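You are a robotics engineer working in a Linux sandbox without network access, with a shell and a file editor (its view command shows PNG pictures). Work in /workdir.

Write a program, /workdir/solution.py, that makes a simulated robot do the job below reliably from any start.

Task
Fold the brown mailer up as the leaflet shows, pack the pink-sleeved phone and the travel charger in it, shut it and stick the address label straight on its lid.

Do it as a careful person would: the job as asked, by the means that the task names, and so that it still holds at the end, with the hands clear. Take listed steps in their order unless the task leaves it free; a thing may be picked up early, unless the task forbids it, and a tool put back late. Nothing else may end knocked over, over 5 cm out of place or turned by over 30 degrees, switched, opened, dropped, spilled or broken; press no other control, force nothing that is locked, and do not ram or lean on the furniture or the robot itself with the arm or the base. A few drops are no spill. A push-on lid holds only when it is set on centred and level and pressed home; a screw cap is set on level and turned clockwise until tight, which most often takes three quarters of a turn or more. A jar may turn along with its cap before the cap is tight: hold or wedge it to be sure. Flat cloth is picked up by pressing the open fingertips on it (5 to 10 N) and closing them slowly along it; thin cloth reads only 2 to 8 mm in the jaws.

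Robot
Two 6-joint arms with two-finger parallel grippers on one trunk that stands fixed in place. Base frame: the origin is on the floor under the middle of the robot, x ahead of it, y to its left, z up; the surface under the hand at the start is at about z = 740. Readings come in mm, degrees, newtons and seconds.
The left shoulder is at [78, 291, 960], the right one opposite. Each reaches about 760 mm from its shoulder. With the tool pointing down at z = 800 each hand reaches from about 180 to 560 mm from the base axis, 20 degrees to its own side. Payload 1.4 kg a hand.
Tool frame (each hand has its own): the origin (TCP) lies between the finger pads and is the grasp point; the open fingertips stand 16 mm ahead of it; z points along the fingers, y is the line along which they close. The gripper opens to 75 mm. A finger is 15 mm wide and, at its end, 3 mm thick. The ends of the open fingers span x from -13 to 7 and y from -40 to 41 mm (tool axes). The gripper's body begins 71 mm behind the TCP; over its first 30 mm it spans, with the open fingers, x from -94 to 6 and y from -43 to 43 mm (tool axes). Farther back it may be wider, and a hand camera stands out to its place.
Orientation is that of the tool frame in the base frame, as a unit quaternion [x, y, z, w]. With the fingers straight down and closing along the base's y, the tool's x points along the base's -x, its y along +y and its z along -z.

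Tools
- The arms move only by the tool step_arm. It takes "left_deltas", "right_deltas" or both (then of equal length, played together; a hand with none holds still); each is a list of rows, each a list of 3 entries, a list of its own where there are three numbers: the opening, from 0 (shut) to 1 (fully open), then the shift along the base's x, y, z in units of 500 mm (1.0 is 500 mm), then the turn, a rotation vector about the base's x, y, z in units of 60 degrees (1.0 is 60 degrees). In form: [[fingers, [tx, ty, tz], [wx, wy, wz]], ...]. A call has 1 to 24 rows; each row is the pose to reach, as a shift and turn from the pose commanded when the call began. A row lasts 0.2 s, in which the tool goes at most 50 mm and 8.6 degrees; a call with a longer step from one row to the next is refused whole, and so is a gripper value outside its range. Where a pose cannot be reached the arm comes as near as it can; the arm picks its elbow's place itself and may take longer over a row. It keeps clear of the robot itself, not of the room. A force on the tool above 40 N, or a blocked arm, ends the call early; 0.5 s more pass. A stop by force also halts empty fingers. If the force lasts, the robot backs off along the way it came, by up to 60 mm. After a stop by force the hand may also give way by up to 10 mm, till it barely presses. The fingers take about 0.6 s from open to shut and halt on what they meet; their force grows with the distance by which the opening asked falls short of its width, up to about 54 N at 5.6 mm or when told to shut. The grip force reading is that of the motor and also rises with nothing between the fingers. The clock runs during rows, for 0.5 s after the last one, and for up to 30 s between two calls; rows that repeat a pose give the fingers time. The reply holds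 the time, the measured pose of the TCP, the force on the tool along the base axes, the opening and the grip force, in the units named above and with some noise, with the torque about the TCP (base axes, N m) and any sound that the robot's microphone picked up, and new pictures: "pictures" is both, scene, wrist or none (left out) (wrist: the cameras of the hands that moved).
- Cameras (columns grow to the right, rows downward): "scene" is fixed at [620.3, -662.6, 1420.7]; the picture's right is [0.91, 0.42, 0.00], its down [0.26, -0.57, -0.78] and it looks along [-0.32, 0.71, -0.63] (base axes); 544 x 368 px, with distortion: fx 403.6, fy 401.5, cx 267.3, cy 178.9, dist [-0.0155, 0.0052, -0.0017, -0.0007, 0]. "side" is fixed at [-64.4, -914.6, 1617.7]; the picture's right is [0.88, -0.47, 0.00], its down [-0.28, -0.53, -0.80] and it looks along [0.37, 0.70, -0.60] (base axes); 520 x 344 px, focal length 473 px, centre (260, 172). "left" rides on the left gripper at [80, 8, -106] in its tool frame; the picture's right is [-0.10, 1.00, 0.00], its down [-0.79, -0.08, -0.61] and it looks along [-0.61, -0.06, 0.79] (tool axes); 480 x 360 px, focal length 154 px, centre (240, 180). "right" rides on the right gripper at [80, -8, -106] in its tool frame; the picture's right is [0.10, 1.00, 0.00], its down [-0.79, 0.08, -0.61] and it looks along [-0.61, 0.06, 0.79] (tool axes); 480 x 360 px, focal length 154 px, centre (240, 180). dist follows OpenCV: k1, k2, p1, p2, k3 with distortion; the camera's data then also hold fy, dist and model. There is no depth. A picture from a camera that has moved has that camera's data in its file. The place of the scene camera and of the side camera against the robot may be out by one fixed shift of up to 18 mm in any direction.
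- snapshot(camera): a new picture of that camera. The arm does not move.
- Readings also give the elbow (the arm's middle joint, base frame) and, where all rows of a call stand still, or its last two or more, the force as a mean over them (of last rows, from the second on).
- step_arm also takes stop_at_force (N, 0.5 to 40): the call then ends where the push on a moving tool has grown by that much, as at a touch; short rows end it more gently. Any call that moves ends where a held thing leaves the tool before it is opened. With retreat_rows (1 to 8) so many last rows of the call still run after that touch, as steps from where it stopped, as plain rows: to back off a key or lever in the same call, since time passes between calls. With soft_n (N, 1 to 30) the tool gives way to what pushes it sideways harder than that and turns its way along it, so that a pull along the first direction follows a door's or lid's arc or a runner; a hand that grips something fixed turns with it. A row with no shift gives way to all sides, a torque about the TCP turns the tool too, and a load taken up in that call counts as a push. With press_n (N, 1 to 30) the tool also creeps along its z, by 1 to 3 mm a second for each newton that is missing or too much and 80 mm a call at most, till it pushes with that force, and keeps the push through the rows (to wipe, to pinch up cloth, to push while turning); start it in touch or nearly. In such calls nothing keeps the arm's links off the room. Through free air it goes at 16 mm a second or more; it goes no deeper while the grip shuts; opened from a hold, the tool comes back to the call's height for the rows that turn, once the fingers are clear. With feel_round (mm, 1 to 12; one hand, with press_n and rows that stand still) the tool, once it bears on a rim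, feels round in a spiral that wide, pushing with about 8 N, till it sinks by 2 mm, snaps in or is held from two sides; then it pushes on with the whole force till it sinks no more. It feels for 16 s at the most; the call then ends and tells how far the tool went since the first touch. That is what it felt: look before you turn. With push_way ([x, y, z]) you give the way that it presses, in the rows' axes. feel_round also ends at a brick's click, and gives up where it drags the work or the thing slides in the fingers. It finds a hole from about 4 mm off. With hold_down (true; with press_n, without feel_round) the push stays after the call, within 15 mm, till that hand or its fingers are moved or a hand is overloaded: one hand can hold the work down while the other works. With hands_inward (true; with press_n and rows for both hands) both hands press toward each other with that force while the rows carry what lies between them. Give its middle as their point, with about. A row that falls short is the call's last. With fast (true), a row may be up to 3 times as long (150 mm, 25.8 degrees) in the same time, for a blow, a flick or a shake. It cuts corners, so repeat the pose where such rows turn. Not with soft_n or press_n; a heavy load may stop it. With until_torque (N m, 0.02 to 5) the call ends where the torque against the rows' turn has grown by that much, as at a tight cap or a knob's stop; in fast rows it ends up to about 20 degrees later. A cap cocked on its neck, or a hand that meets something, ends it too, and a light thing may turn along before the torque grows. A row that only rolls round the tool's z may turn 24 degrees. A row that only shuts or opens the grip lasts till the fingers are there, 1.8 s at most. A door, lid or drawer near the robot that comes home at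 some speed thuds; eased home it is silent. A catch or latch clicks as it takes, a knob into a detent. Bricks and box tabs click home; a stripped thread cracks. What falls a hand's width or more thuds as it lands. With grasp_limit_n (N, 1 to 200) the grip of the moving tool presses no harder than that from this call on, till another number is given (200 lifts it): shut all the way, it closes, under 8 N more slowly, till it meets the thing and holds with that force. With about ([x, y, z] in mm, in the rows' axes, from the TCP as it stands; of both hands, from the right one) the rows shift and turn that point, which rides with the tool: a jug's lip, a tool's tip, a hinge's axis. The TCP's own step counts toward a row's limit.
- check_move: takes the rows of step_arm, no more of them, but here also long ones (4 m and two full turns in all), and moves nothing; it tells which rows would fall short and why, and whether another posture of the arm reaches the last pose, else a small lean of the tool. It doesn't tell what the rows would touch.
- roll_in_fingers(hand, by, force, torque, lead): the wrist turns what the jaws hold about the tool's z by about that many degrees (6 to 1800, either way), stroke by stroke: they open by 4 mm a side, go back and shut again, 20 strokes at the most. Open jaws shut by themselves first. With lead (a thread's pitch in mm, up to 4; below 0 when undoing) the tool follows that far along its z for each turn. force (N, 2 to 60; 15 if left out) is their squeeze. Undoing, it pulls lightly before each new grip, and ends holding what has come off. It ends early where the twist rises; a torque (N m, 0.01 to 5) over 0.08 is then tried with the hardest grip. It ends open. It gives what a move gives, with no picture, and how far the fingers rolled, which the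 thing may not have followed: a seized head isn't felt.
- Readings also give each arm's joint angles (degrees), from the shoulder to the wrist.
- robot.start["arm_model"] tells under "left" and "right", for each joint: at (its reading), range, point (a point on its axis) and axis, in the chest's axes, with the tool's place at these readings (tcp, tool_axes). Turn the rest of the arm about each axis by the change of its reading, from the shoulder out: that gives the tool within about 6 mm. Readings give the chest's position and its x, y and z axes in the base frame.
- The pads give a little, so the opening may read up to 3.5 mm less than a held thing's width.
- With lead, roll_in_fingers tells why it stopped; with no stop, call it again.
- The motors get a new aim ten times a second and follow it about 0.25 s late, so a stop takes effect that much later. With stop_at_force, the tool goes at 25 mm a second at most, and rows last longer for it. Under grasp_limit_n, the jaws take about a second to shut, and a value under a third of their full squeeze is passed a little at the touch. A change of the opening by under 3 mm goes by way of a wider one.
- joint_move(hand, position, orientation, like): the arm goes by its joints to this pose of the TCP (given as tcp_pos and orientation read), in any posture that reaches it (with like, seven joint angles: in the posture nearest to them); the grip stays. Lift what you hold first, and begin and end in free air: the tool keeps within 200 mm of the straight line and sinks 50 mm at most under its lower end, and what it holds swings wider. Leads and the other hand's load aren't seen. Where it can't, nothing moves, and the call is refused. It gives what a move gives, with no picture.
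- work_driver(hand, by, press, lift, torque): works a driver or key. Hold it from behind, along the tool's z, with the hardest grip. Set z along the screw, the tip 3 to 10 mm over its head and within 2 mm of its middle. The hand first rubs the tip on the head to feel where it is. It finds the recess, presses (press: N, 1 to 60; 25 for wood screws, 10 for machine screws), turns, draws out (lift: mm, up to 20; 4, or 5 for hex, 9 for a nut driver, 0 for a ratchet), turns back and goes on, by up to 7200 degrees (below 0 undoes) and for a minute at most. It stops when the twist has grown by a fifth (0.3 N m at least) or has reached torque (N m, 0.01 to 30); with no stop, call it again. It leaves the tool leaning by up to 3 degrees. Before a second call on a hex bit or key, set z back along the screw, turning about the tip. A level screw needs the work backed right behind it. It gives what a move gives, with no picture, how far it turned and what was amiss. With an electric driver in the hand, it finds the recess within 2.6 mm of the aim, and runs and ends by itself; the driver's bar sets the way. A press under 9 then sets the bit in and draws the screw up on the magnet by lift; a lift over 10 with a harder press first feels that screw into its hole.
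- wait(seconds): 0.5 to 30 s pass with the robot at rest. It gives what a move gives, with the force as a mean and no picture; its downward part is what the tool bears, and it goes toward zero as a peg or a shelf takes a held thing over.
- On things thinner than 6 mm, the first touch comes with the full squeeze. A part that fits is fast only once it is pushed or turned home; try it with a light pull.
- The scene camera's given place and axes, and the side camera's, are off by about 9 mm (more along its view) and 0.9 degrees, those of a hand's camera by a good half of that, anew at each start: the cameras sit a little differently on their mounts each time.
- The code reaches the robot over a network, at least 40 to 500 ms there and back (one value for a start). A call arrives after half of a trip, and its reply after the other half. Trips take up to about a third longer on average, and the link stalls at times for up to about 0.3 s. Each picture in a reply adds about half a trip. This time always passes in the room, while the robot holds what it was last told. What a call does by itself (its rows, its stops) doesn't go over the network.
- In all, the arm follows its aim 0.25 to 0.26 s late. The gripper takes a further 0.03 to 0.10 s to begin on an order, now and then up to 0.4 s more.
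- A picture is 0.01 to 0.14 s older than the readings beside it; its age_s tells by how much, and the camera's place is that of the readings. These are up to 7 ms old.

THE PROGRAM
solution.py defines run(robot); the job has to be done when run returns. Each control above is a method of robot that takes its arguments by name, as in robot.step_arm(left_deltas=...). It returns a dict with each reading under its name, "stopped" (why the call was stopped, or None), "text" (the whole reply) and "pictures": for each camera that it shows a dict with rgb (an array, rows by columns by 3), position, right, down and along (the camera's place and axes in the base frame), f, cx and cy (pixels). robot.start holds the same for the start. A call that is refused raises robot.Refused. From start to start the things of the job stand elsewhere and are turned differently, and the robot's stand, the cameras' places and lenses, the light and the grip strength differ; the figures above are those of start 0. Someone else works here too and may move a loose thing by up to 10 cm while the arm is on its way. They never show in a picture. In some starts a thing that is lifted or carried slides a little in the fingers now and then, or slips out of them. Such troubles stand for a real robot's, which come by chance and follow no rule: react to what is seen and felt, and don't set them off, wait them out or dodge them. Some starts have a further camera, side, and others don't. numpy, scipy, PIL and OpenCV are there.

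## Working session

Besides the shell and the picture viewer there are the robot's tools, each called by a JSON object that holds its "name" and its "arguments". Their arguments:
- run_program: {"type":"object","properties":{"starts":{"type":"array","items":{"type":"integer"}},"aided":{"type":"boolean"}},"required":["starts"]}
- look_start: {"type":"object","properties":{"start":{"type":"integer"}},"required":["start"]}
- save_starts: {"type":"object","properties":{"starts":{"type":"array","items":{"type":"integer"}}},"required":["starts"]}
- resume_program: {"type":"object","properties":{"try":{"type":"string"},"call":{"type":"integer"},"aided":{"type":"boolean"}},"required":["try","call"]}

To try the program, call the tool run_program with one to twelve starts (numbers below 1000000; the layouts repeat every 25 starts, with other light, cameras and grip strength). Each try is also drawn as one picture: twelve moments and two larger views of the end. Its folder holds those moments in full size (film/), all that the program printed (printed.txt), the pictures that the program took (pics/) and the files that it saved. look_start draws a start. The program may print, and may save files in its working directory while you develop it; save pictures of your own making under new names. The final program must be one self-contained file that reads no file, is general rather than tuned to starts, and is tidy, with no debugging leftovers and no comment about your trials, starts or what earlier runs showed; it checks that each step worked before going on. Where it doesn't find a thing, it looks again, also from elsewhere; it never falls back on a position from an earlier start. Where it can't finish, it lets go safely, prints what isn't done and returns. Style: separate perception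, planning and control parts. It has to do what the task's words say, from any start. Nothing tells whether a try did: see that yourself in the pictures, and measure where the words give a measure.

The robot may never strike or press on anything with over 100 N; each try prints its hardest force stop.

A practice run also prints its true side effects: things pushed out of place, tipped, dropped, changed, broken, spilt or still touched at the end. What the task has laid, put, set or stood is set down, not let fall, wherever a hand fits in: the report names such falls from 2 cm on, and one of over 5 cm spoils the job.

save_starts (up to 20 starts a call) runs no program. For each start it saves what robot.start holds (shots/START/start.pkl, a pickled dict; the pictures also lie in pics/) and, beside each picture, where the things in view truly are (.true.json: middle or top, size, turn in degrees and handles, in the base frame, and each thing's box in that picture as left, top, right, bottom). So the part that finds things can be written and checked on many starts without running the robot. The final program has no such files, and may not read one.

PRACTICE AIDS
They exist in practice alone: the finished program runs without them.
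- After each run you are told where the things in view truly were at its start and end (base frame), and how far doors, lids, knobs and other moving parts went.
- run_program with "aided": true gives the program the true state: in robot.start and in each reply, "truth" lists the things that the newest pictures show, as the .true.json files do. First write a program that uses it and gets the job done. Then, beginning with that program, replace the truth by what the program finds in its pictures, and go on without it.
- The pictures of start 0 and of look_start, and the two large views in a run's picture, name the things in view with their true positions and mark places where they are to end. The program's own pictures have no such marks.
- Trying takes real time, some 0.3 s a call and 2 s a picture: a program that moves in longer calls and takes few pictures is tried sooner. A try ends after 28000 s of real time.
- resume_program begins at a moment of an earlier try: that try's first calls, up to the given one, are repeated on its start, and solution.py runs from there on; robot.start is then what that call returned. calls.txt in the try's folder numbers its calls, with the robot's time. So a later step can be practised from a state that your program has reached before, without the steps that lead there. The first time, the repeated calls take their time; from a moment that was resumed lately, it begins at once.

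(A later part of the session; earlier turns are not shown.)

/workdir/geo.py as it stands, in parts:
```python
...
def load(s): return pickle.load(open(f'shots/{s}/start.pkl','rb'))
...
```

```bash
cd /workdir; cat > src/00_head.py <<'E'
"""Fold a roll-end mailer, pack a phone and a charger in it, shut it and label it.

Parts: geometry, the mailer's model, perception, arm control, planning, the job's steps.
Units are mm and degrees. Poses are 4x4 matrices. The mailer's own frame has its origin on the
table under the middle of the base, u toward its right side wall, v toward the lid, z up.
"""
import cv2
import numpy as np
from scipy.spatial.transform import Rotation

# ============================================================================ geometry

TABLE_Z = 740.0
HANDS = ("left", "right")
SIDE_HAND = {-1: "left", 1: "right"}


def sind(a):
    return np.sin(np.radians(a))


def cosd(a):
    return np.cos(np.radians(a))


def wrap(angle, period=360.0):
    return (angle + period / 2) % period - period / 2


def unit(v):
    v = np.asarray(v, float)
    return v / np.maximum(np.linalg.norm(v, axis=-1, keepdims=True), 1e-12)


def turn(vector):
    """Pose that turns by a rotation vector."""
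    pose = np.eye(4)
    pose[:3, :3] = cv2.Rodrigues(np.radians(np.asarray(vector, float)))[0]
    return pose


def turn_of(pose):
    return Rotation.from_matrix(pose[:3, :3]).as_rotvec(degrees=True)


def rx(a):
    return turn((a, 0, 0))


def ry(a):
    return turn((0, a, 0))


def rz(a):
    return turn((0, 0, a))


def shift(x, y, z):
    pose = np.eye(4)
    pose[:3, 3] = x, y, z
    return pose


def inv(pose):
    out = np.eye(4)
    out[:3, :3] = pose[:3, :3].T
    out[:3, 3] = -pose[:3, :3].T @ pose[:3, 3]
    return out


def apply(pose, points):
    return np.asarray(points, float) @ pose[:3, :3].T + pose[:3, 3]


def on_table(x, y, yaw):
    return shift(x, y, TABLE_Z) @ rz(yaw)


def yaw_of(pose):
    return np.degrees(np.arctan2(pose[1, 0], pose[0, 0]))


def nudge(error, about):
    """Pose change made of a shift error[:3] and a turn error[3:] about a point."""
    return shift(*(about + error[:3])) @ turn(error[3:]) @ shift(*-about)


E
cat > src/10_model.py <<'E'
# ============================================================================ the mailer's model

CARD = 3.0
HALF_U, HALF_V = 98.2, 56.5
WALL, WALL_TOP, INNER = 58.1, 6.8, 56.5
EAR_U, WING_U = 94.8, 87.0
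LID, TUCK = 109.6, 53.0


class Panel:
    """One panel. In its frame x runs along its crease, y away from it, z out of its inner face."""

    def __init__(self, parent, origin, direction, outline, holes=()):
        self.parent = parent
        self.mount = shift(*origin, 0) @ rz(direction)
        outline = np.array(outline, float)
        if cv2.contourArea(outline.astype(np.float32), True) < 0:
            outline = outline[::-1]
        self.outline = np.c_[outline, np.zeros(len(outline))]
        self.holes = [np.c_[h, np.zeros(len(h))] for h in holes]
        points, normals = [], []
        for ring in [self.outline] + self.holes:
            for a, b in zip(ring, np.roll(ring, -1, axis=0)):
                count = int(np.linalg.norm(b - a) / 5)
                for k in range(count):
                    points.append(a + (b - a) * (k + 1) / (count + 1))
                    normals.append(unit((b[1] - a[1], a[0] - b[0], 0)))
        self.points, self.normals = np.array(points), np.array(normals)


def mirrored(half):
    return list(half) + [(-x, y) for x, y in half[::-1]]


def build_panels():
    ear = [(3, 0), (4, 49), (7, 52), (39, 52), (54, 28), (56, 0)]
    wing = [(3.5, 0), (8, 12), (17, 24), (31, 36), (50, 48), (86, 48), (103.5, 0)]
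    inner = [(55, 0), (51, INNER), (41, INNER), (39, INNER + 2.5), (21, INNER + 2.5), (19, INNER)]
    notch = [(11, WALL), (9.5, WALL - 5.5), (5.5, WALL - 9.5), (0.1, WALL - 11)]
    tuck = [(82, 0), (82, 33), (79.3, 43), (72, 50.3), (62, TUCK)]
    slots = [[(u - 2.3, v - 12), (u - 2.3, v + 12), (u + 2.3, v + 12), (u + 2.3, v - 12)]
             for u in (-91.4, 91.4) for v in (-30, 30)]
    panels = {
        "base": Panel(None, (0, 0), 0, mirrored([(HALF_U, -HALF_V), (HALF_U, HALF_V)]), slots),
        "front": Panel("base", (0, -HALF_V), 180, mirrored([(EAR_U, 0), (EAR_U, WALL)] + notch)),
        "back": Panel("base", (0, HALF_V), 0, mirrored([(EAR_U, 0), (EAR_U, WALL)])),
        "lid": Panel("back", (0, WALL), 0, mirrored([(WING_U, 0), (WING_U, LID)])),
        "tuck": Panel("lid", (0, LID), 0, mirrored(tuck)),
    }
    for side in (-1, 1):
        def flap(parent, along, reach, outline):
            return Panel(parent, (along * reach, 0), -90 * along, [(-along * x, y) for x, y in outline])
        panels["front_ear", side] = flap("front", -side, EAR_U, ear)
        panels["back_ear", side] = flap("back", side, EAR_U, ear)
        panels["wing", side] = flap("lid", side, WING_U, wing)
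        panels["outer", side] = Panel("base", (side * HALF_U, 0), -90 * side, mirrored([(58, 0), (58, WALL)]))
        panels["top", side] = Panel(("outer", side), (0, WALL), 0, mirrored([(55, 0), (55, WALL_TOP)]))
        panels["inner", side] = Panel(("top", side), (0, WALL_TOP), 0, mirrored(inner))
    return panels


PANELS = build_panels()


class Mailer:
    """Where the mailer lies (x, y, yaw) and how far each crease is folded."""

    def __init__(self, place, folds=None):
        self.place = np.array(place, float)
        self.folds = {name: 0.0 for name in PANELS if name != "base"}
        self.folds.update(folds or {})

    def copy(self):
        return Mailer(self.place, self.folds)

    @property
    def pose(self):
        return on_table(*self.place)

    def frames(self, base=None):
        """Pose of each panel, with the mailer's own frame at `base`."""
        frames = {"base": (self.pose if base is None else base) @ shift(0, 0, CARD / 2)}
        for name, angle in self.folds.items():
            frames[name] = frames[PANELS[name].parent] @ PANELS[name].mount @ rx(angle)
        return frames

    def outlines(self):
        return [apply(frame, PANELS[name].outline) for name, frame in self.frames().items()]


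E
cat > src/20_see.py <<'E'
# ============================================================================ perception

MAT_TINT = np.array([-0.52, -0.16])     # log(R/G), log(B/G) once grey is neutral
CARD_TINT = np.array([0.17, -0.26])


class View:
    """One picture with its camera's pose, and how much each pixel looks like card or mat."""

    def __init__(self, name, picture):
        self.name = name
        self.rgb = np.ascontiguousarray(picture["rgb"])
        self.height, self.width = self.rgb.shape[:2]
        self.focal = np.array([picture["f"], picture.get("fy", picture["f"])], float)
        self.centre = np.array([picture["cx"], picture["cy"]], float) - 0.5
        self.dist = np.array(picture.get("dist", np.zeros(5)), float)
        self.pose = shift(*picture["position"])
        axes = np.column_stack([picture["right"], picture["down"], picture["along"]])
        self.pose[:3, :3] = Rotation.from_matrix(axes).as_matrix()
        self.pivot = self.pose[:3, 3].copy()
        self.slack = np.array([12.0] * 3 + [0.9] * 3)
        self._classify()

    def _classify(self):
        smooth = cv2.GaussianBlur(self.rgb.astype(np.float32), (0, 0), 0.7) + 2
        tint = np.log(smooth[..., [0, 2]] / smooth[..., 1:2])
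        green = (tint[..., 0] < -0.4) & (np.abs(tint[..., 1] + 0.15) < 0.2) & (smooth[..., 1] > 45)
        seen = green.sum() > 1500
        self.tint = tint - (np.median(tint[green], axis=0) - MAT_TINT if seen else (-0.05, 0.0))
        self.light = smooth[..., 1] / (np.percentile(smooth[..., 1][green], 70) if seen else 125.0)
        self.red = self.rgb[..., 0].astype(np.float32)
        off_card = np.linalg.norm(self.tint - CARD_TINT, axis=-1)
        self.card = np.clip((0.24 - off_card) / 0.12, 0, 1).astype(np.float32)
        self.mat = np.clip((-0.17 - self.tint[..., 0]) / 0.16, 0, 1).astype(np.float32)
        self.grey = np.linalg.norm(self.tint, axis=-1) < 0.13
        self.backdrop = np.maximum(self.mat, self.grey & (self.light > 0.75)).astype(np.float32)

    def pixels(self, local):
        xy = local[..., :2] / np.maximum(local[..., 2:], 1e-3)
        if self.dist.any():
            k1, k2, p1, p2, k3 = self.dist
            x, y = np.moveaxis(np.clip(xy, -1.5, 1.5), -1, 0)
            r2 = x * x + y * y
            gain = 1 + r2 * (k1 + r2 * (k2 + r2 * k3))
            xy = np.stack([x * gain + 2 * p1 * x * y + p2 * (r2 + 2 * x * x),
                           y * gain + p1 * (r2 + 2 * y * y) + 2 * p2 * x * y], -1)
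        return xy * self.focal + self.centre

    def project(self, points, pose=None):
        return self.pixels(apply(inv(self.pose if pose is None else pose), points))

    def sees(self, points, margin=2):
        local = apply(inv(self.pose), points)
        px = self.pixels(local)
        return (local[..., 2] > 10) & (px >= margin).all(-1) & (px < np.array([self.width, self.height]) - margin - 1).all(-1)

    def onto_plane(self, pixels, z):
        """Where the rays through these pixels meet the level plane at height z."""
        matrix = np.array([[self.focal[0], 0, self.centre[0]], [0, self.focal[1], self.centre[1]], [0, 0, 1]])
        xy = cv2.undistortPoints(np.asarray(pixels, float).reshape(-1, 1, 2), matrix, self.dist)[:, 0]
        rays = np.c_[xy, np.ones(len(xy))] @ self.pose[:3, :3].T
        return self.pose[:3, 3] + rays * ((z - self.pose[2, 3]) / np.minimum(rays[:, 2:], -1e-3))

    def sample(self, image, pixels):
        pixels = np.clip(pixels, -1e4, 1e4).astype(np.float32)
        grid = pixels if pixels.ndim == 3 else pixels[None]
        values = cv2.remap(image.astype(np.float32), grid[..., 0], grid[..., 1], cv2.INTER_LINEAR)
        return values if pixels.ndim == 3 else values[0]

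    def fill(self, mask, polygon, value=1):
        """Paint a polygon given in space, cut off at the camera."""
        local = apply(inv(self.pose), polygon)
        kept = []
        for a, b in zip(local, np.roll(local, -1, axis=0)):
            if a[2] > 8:
                kept.append(a)
            if (a[2] > 8) != (b[2] > 8):
                kept.append(a + (b - a) * (8 - a[2]) / (b[2] - a[2]))
        if len(kept) > 2:
            cv2.fillPoly(mask, [np.round(self.pixels(np.array(kept)) * 16).astype(np.int32)], value, shift=4)

    def cover(self, mailer):
        """Mask of the pixels where the model puts card."""
        mask = np.zeros((self.height, self.width), np.uint8)
        for name, frame in mailer.frames().items():
            self.fill(mask, apply(frame, PANELS[name].outline))
            for hole in PANELS[name].holes:
                self.fill(mask, apply(frame, hole), 0)
        return mask


class Contour:
    """Points of the model's silhouette in one view, matched to the picture's edges."""

    def __init__(self, view, mailer, reach):
        self.view = view
        cover = view.cover(mailer)
        self.parts, pixels, normals = [], [], []
        for name, frame in mailer.frames().items():
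            panel = PANELS[name]
            points = apply(frame, panel.points)
            outward = panel.normals @ frame[:3, :3].T
            px = view.project(points)
            tangent = unit(view.project(points + np.cross(frame[:3, 2], outward)) - px)
            normal = tangent[:, ::-1] * (1, -1)
            normal *= np.sign(np.sum(normal * (view.project(points + outward) - px), -1, keepdims=True))
            keep = view.sees(points) & (view.sample(cover, px + 1.8 * normal) < 0.3)
            to_camera = unit(view.pose[:3, 3] - points)
            facing = to_camera @ frame[:3, 2]
            lit_rim = (np.sum(to_camera * outward, -1) > 0) & (outward[:, 2] > 0.5)
            local = panel.points + np.outer(np.sign(facing) * np.where(lit_rim, -1, 1), (0, 0, CARD / 2))
            self.parts.append((name, local[keep]))
            pixels.append(view.project(apply(frame, local[keep])))
            normals.append(normal[keep])
        self.normals = np.vstack(normals)
        self.edges, self.found = self._search(np.vstack(pixels), reach)

    def _search(self, pixels, reach):
        view, count = self.view, len(pixels)
        if count == 0:
            return pixels, np.zeros(0, bool)
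        steps = np.arange(-reach - 4, reach + 5)
        line = pixels[:, None] + steps[None, :, None] * self.normals[:, None]
        card, back = view.sample(view.card, line), view.sample(view.backdrop, line)
        score = (card[:, 1:-7] + card[:, 2:-6]) / 2 * np.maximum(back[:, 6:-2], back[:, 8:])
        steps = steps[4:-4]
        best = np.argmax(score * (1 - 0.4 * np.abs(steps) / reach), axis=1)
        found = score[np.arange(count), best] > 0.55
        fine = steps[best][:, None] + np.arange(-3, 3.01, 0.25)
        red = view.sample(view.red, pixels[:, None] + fine[..., None] * self.normals[:, None])
        drop = np.abs(red[:, 4:] - red[:, :-4])
        weight = np.maximum(drop - 0.7 * drop.max(1, keepdims=True), 0) + 1e-6
        offset = np.sum(weight * fine[:, 2:-2], 1) / weight.sum(1)
        return pixels + offset[:, None] * self.normals, found

    def points(self, frames):
        return np.vstack([apply(frames[name], local) for name, local in self.parts])

    def gaps(self, frames, pose):
        """Distance in pixels from each matched model point to its edge."""
        return np.sum((self.view.project(self.points(frames), pose) - self.edges) * self.normals, -1)[self.found]


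class Fit:
    """Adjusts the mailer's place, its folds and the cameras' poses till the model lies on the pictures.

    place_slack, fold_slack and each view's slack are the expected errors of the starting values.
    """

    def __init__(self, views, mailer, place_slack=(5, 5, 2), fold_slack=None, reaches=(20, 12, 7, 4, 3)):
        self.views, self.start = views, mailer
        self.names = list(fold_slack or {})
        self.poses = [view.pose for view in views]
        self.slack = np.concatenate([place_slack, [fold_slack[n] for n in self.names]] + [v.slack for v in views])
        self.slack = np.maximum(self.slack, 1e-3)
        state = np.zeros(len(self.slack))
        for reach in reaches:
            self._adopt(state)
            self.contours = [Contour(view, self.mailer, reach) for view in views]
            state = self._improve(state, max(0.6, reach / 5))
        self._adopt(state)
        gaps = self._gaps(state)
        self.inliers = int(np.sum(np.abs(gaps) < 1.5))
        self.share = self.inliers / max(len(gaps), 1)
        self.fold_doubt = dict(zip(self.names, self.doubt[3:]))

    def _unpack(self, state):
        mailer = self.start.copy()
        mailer.place += state[:3]
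        for name, change in zip(self.names, state[3:]):
            mailer.folds[name] += change
        errors = state[3 + len(self.names):].reshape(-1, 6)
        return mailer, [nudge(e, v.pivot) @ pose for e, v, pose in zip(errors, self.views, self.poses)]

    def _adopt(self, state):
        self.mailer, poses = self._unpack(state)
        for view, pose in zip(self.views, poses):
            view.pose = pose

    def _gaps(self, state):
        mailer, poses = self._unpack(state)
        frames = mailer.frames()
        return np.concatenate([c.gaps(frames, pose) for c, pose in zip(self.contours, poses)])

    def _improve(self, state, scale):
        gaps = self._gaps(state)
        slope = np.column_stack([(self._gaps(state + step) - gaps) / 0.05 for step in 0.05 * np.eye(len(state))])
        change = np.zeros(len(state))
        for width in scale * np.array([4, 3, 2, 1.5, 1, 1]):
            weight = 1 / (1 + ((gaps + slope @ change) / width) ** 2) ** 2 / (2.5 * scale) ** 2
            hessian = slope.T @ (slope * weight[:, None]) + np.diag(self.slack ** -2)
            change = -np.linalg.solve(hessian, slope.T @ (weight * gaps) + state / self.slack ** 2)
        self.doubt = np.sqrt(np.diag(np.linalg.inv(hessian)))
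        return state + change


E
cat > dv.py <<'E'
import pickle,glob
for f in ['00_head','10_model','20_see']: exec(open(f'/workdir/src/{f}.py').read())
np.set_printoptions(precision=1,suppress=True,linewidth=200)
def rlog(n,s=None): return pickle.load(open(sorted(glob.glob(f'/workdir/runs/{n:03d}_start{"*" if s is None else s}'))[0]+'/log.pkl','rb'))
def tool(o,h):
    T=shift(*o[h+'_tcp_pos']);T[:3,:3]=Rotation.from_quat(o[h+'_orientation']).as_matrix();return T
def draw(view,mailer,con=None,k=2):
    I=cv2.resize((255*(view.rgb[...,::-1]/255.)**.75).astype(np.uint8),None,fx=k,fy=k,interpolation=cv2.INTER_CUBIC)
    P=lambda p:tuple(np.round(((p+.5)*k-.5)*8).astype(int).tolist())
    for ol in mailer.outlines():
        for a,b in zip(ol,np.roll(ol,-1,0)):
            pts=a+(b-a)*np.linspace(0,1,12)[:,None];ok=view.sees(pts,-100);px=view.project(pts[ok])
            for p,q in zip(px,px[1:]): cv2.line(I,P(p),P(q),(255,80,0),1,cv2.LINE_AA,3)
    if con is not None:
        for p in con.edges[con.found]: cv2.circle(I,P(p),10,(0,0,255),-1,cv2.LINE_AA,3)
    return I[::-1,::-1].copy() if view.name in HANDS else I
def sheet(ims,cols,f='/workdir/v/a.png'):
    h=max(i.shape[0] for i in ims);w=max(i.shape[1] for i in ims)
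    ims=[np.pad(i,((0,h-i.shape[0]),(0,w-i.shape[1]),(0,0))) for i in ims]
    while len(ims)%cols: ims.append(ims[0]*0)
    cv2.imwrite(f,np.vstack([np.hstack(ims[k:k+cols]) for k in range(0,len(ims),cols)]))
E
cat > t1.py <<'E'
from dv import *
import time
pose=pickle.load(open('poses.pkl','rb'));ims=[];out={}
for s in (2,5,17):
  M=Mailer([*pose[s][:2],np.degrees(pose[s][2])]);out[s]=[]
  for l in rlog(11,s):
    h=l['tag']
    if h not in HANDS or h not in l['o'].get('pictures',{}): continue
    o=l['o'];v=View(h,o['pictures'][h]);T=tool(o,h);v.pivot=T[:3,3];v.slack=np.array([10,10,10,4,4,4.]);P0=v.pose.copy()
    t=time.time();F=Fit([v],M,(0,0,0),reaches=(25,18,12,7,4,3,3));D=v.pose@inv(P0)
    g=F.contours[0].gaps(M.frames(),v.pose)
    if s==2: print(h,np.array(o[h+'_joint angles']),apply(D,T[:3,3])-T[:3,3],turn_of(D),F.inliers,'%.2f %.2f'%(F.share,np.median(abs(g))),F.doubt[3:6].max().round(1))
    out[s].append(dict(h=h,o={k:x for k,x in o.items() if k!='pictures'},pose=v.pose,P0=P0,n=F.inliers,share=F.share,doubt=F.doubt[3:],con=F.contours[0],cmd=l['cmd'][h]))
    if s==2 and len(out[s])%15==1: ims.append(draw(v,M,F.contours[0],1.7))
print(time.time()-t)
sheet(ims,2)
for s in out:
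    for r in out[s]: c=r.pop('con');r.update(pts=c.points(Mailer([*pose[s][:2],np.degrees(pose[s][2])]).frames())[c.found],edges=c.edges[c.found],normals=c.normals[c.found],part=np.concatenate([[i]*len(p[1]) for i,p in enumerate(c.parts)])[c.found],local=np.vstack([p[1] for p in c.parts])[c.found])
pickle.dump(out,open('cal.pkl','wb'))
E
python3 t1.py | awk 'NR%2==0'
```

```text
left [41.7 32.9  0.  86.9 52.1 91.   7.9] [-5.7 -0.5  2.1] [-2.   1.7  0.2] 243 0.99 0.22 0.7
left [32.2 43.2  0.  81.2 52.1 91.3 15.7] [-3.7 -0.5  2.3] [-2.1  1.5  0.8] 214 0.95 0.26 0.5
left [ 28.   52.7   0.   76.   77.5  59.7 -70.7] [2.9 5.5 5.1] [-1.8  1.1  2.5] 142 0.98 0.24 0.5
left [ 26.9  38.8   0.   75.4  51.   69.  -45. ] [-6.   3.7  2.1] [-2.2  1.7 -0.3] 243 1.00 0.18 0.8
left [ 36.5  54.7   0.   60.7  52.2  68.  -60.1] [-1.3  7.9  1.4] [-1.8  2.6  0.2] 168 0.99 0.16 1.9
left [ 16.1  32.1   0.   91.9  44.2  59.3 -14.5] [-4.6  3.2  6.5] [-2.1  1.   0.6] 231 0.97 0.22 0.8
left [ 33.2  26.3   0.  108.2  16.5  68.3  19.8] [-5.3  2.9  3.5] [-1.5  1.3 -0.5] 211 1.00 0.19 0.5
left [32.8 61.6  0.  45.6 70.3 93.7 42.3] [-2.4 -2.1  2.2] [-1.9  1.3  0.4] 192 0.96 0.30 0.6
left [ 41.6  64.    0.   39.1  65.1 105.2  43.7] [-4.8 -0.6 -1.5] [-1.9  1.9 -0.1] 165 0.95 0.22 0.7
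left [ 40.8   8.4   0.  123.2  31.2 117.4  33.1] [-5.4 -2.3 -2.2] [-2.5  1.6 -0.4] 213 0.99 0.21 0.9
left [41.7 39.9  0.  75.5 62.3 97.  13.3] [-5.1  0.5  0.8] [-2.3  1.7  0.7] 221 0.97 0.25 0.9
left [ 42.9  35.9   0.  101.7  21.  115.3  48.1] [-3.3 -0.6 -2.6] [-1.4  1.9 -0.4] 181 0.98 0.23 0.5
left [ 56.2  41.6   0.   84.5  41.3 103.3  55.3] [-3.2  1.5  0.7] [-1.8  1.8 -0. ] 226 0.97 0.24 0.8
left [31.4 64.1  0.  48.1 75.  88.1 16.8] [-2.7  0.4  3.5] [-2.3  0.3  1. ] 182 0.99 0.23 0.6
left [ 46.7  26.6   0.  122.4 -14.   92.4  42.6] [-6.6  2.3 -1.4] [-0.8  1.5 -1.4] 195 0.99 0.19 0.4
right [ 47.8  21.3   0.  120.9   7.3  81.7 -14.1] [ 4.6 -9.3  0.2] [-1.1 -0.8  0.3] 161 0.99 0.17 1.0
right [ 42.9  50.    0.   75.5  77.1  97.6 -42. ] [8.5 1.1 3. ] [-0.4 -0.1  0.6] 191 0.95 0.30 0.8
right [ 53.   43.7   0.   96.3  62.5 104.2 -49.8] [8.2 2.5 2.5] [-0.   0.   0.7] 157 0.93 0.29 0.9
right [ 26.1  20.2   0.  109.4  41.6  73.1  15.1] [-0.3 -6.3  1.8] [-1.3 -0.3  0.3] 197 0.99 0.23 0.9
right [ 32.3  34.5   0.   92.5  43.1  77.9 -66. ] [ 4.4 -1.3  3.3] [-0.6 -0.5  0.1] 204 0.97 0.21 0.6
right [ 14.   40.5   0.   87.3  38.4  70.1 -53.3] [ 3.7 -4.7  4.4] [-1.1 -0.4  0.5] 206 0.97 0.17 0.5
right [ 15.5  13.6   0.  133.7   2.4  71.1 -12.2] [-0.6 -7.2  1.9] [-1.3  0.   0.5] 250 0.98 0.23 0.5
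right [ 15.4  12.8   0.  120.5  40.5  78.2  -6.3] [ 0.8 -5.8  3.4] [-0.8 -0.7  0.8] 192 0.99 0.19 1.3
right [37.2 35.8  0.  83.1 54.9 95.1  5.7] [ 0.6 -5.   3.9] [-1.1 -0.   1.1] 221 0.97 0.22 0.8
right [22.1 61.4  0.  56.2 59.2 44.8 -7.4] [ 1.5 -6.9 -2.3] [-1.1 -1.   0.8] 145 0.96 0.22 0.7
right [ 15.3  33.4   0.   84.3  49.5  70.6 -55.9] [ 5.1 -5.7  3.7] [-1.  -0.5  0.2] 240 0.98 0.21 0.7
right [ 27.6  27.1   0.  115.4  15.2  60.4  53.3] [-2.8 -8.4 -2.3] [-1.1 -0.6  0.9] 212 0.98 0.20 0.6
right [ 44.8  14.6   0.  124.2   5.8  85.2  42.8] [ -0.2 -11.2  -2.2] [-1.4 -0.5  0.7] 211 0.99 0.20 0.7
right [26.5 38.6  0.  79.1 44.5 91.1  3.9] [ 0.1 -8.   2. ] [-0.8  0.1  0.8] 177 0.96 0.26 1.1
right [ 21.7  24.6   0.  106.   43.6  70.6 -15.3] [ 3.1 -7.4  2.7] [-1.3 -0.5  0.4] 228 0.99 0.25 0.7
```

View /workdir/v/a.png

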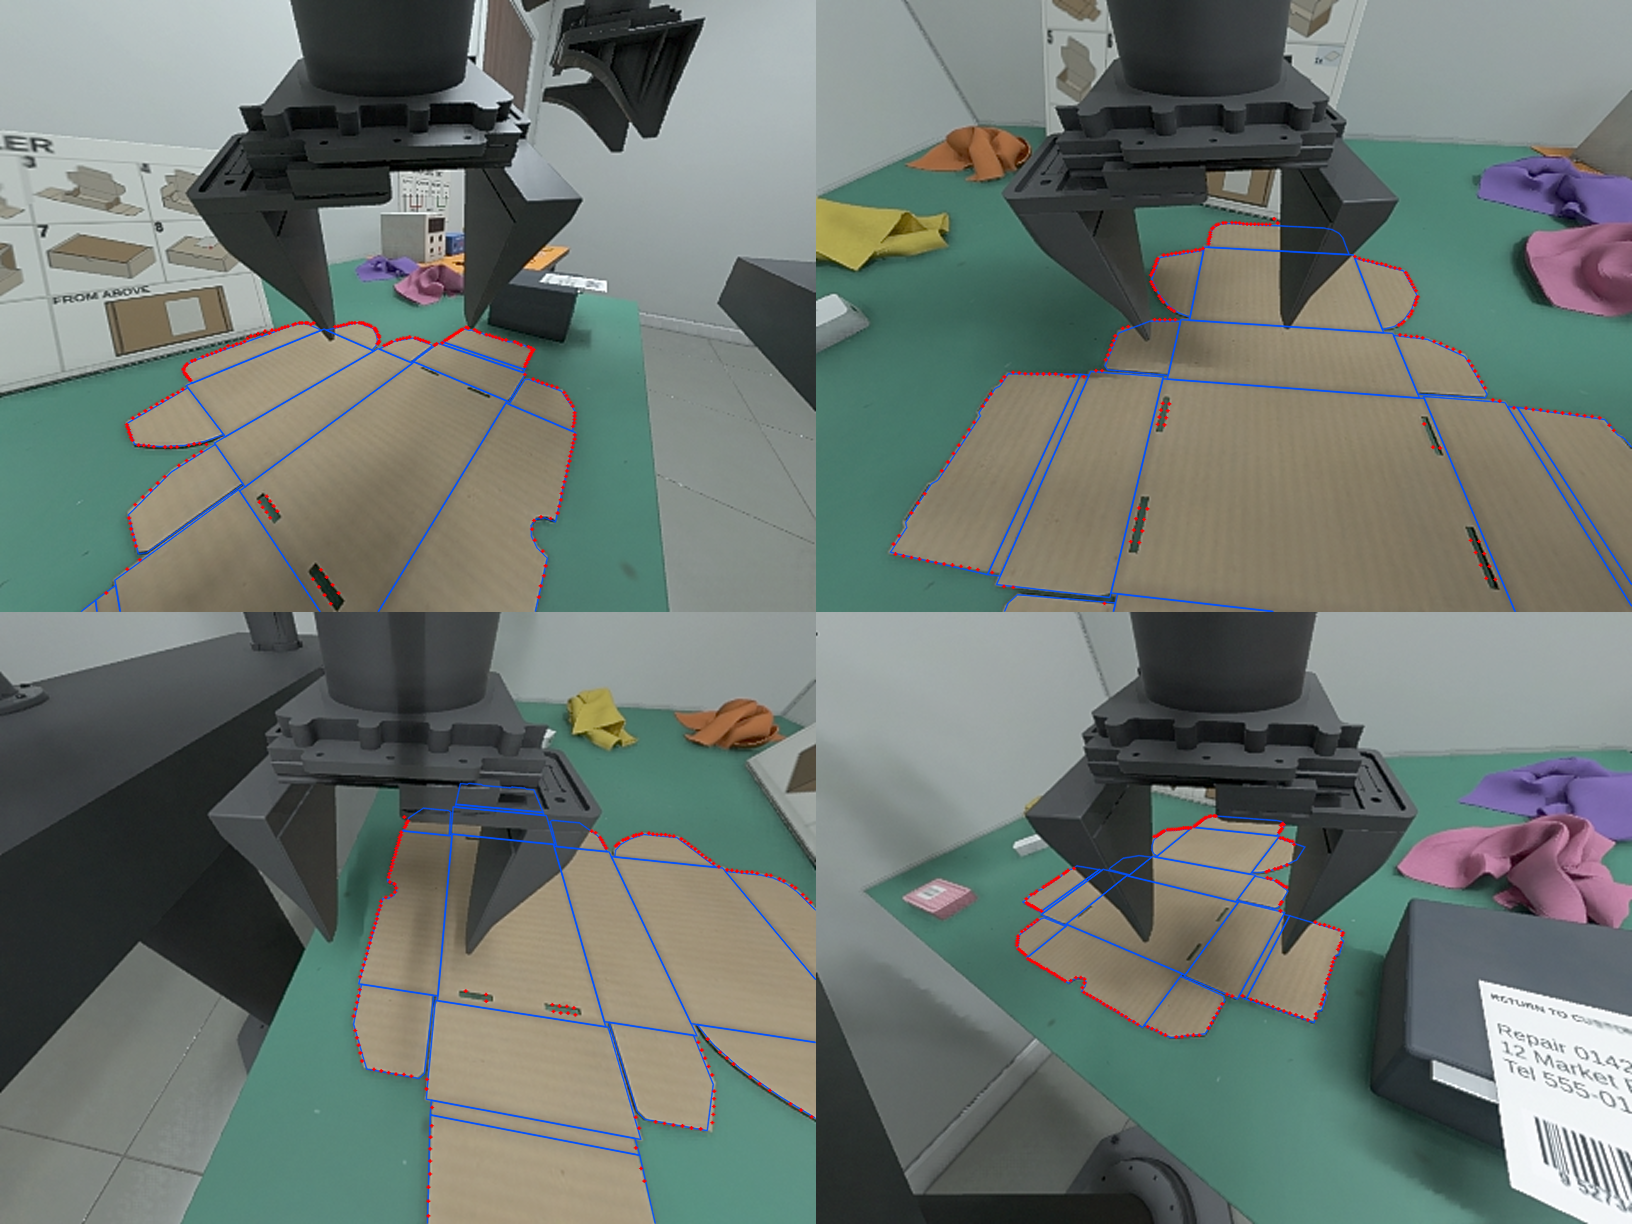

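```bash
cd /workdir; ls; ls src runs
```

```text
cal.pkl
col.py
dims.py
dv.py
geo.py
mont.py
pics
poses.pkl
rect.py
runs
shots
show_true.py
solution.py
sr.py
src
start0
summ.py
t1.py
v
runs:
003_start0
004_start0
005_start2
006_start2
007_start2
008_start2
009_start2
010_start2
011_start17
011_start2
011_start5

src:
00_head.py
10_model.py
20_see.py
ctl0.py
e1.py
e2.py
e3.py
e4.py
e5.py
e6.py
```

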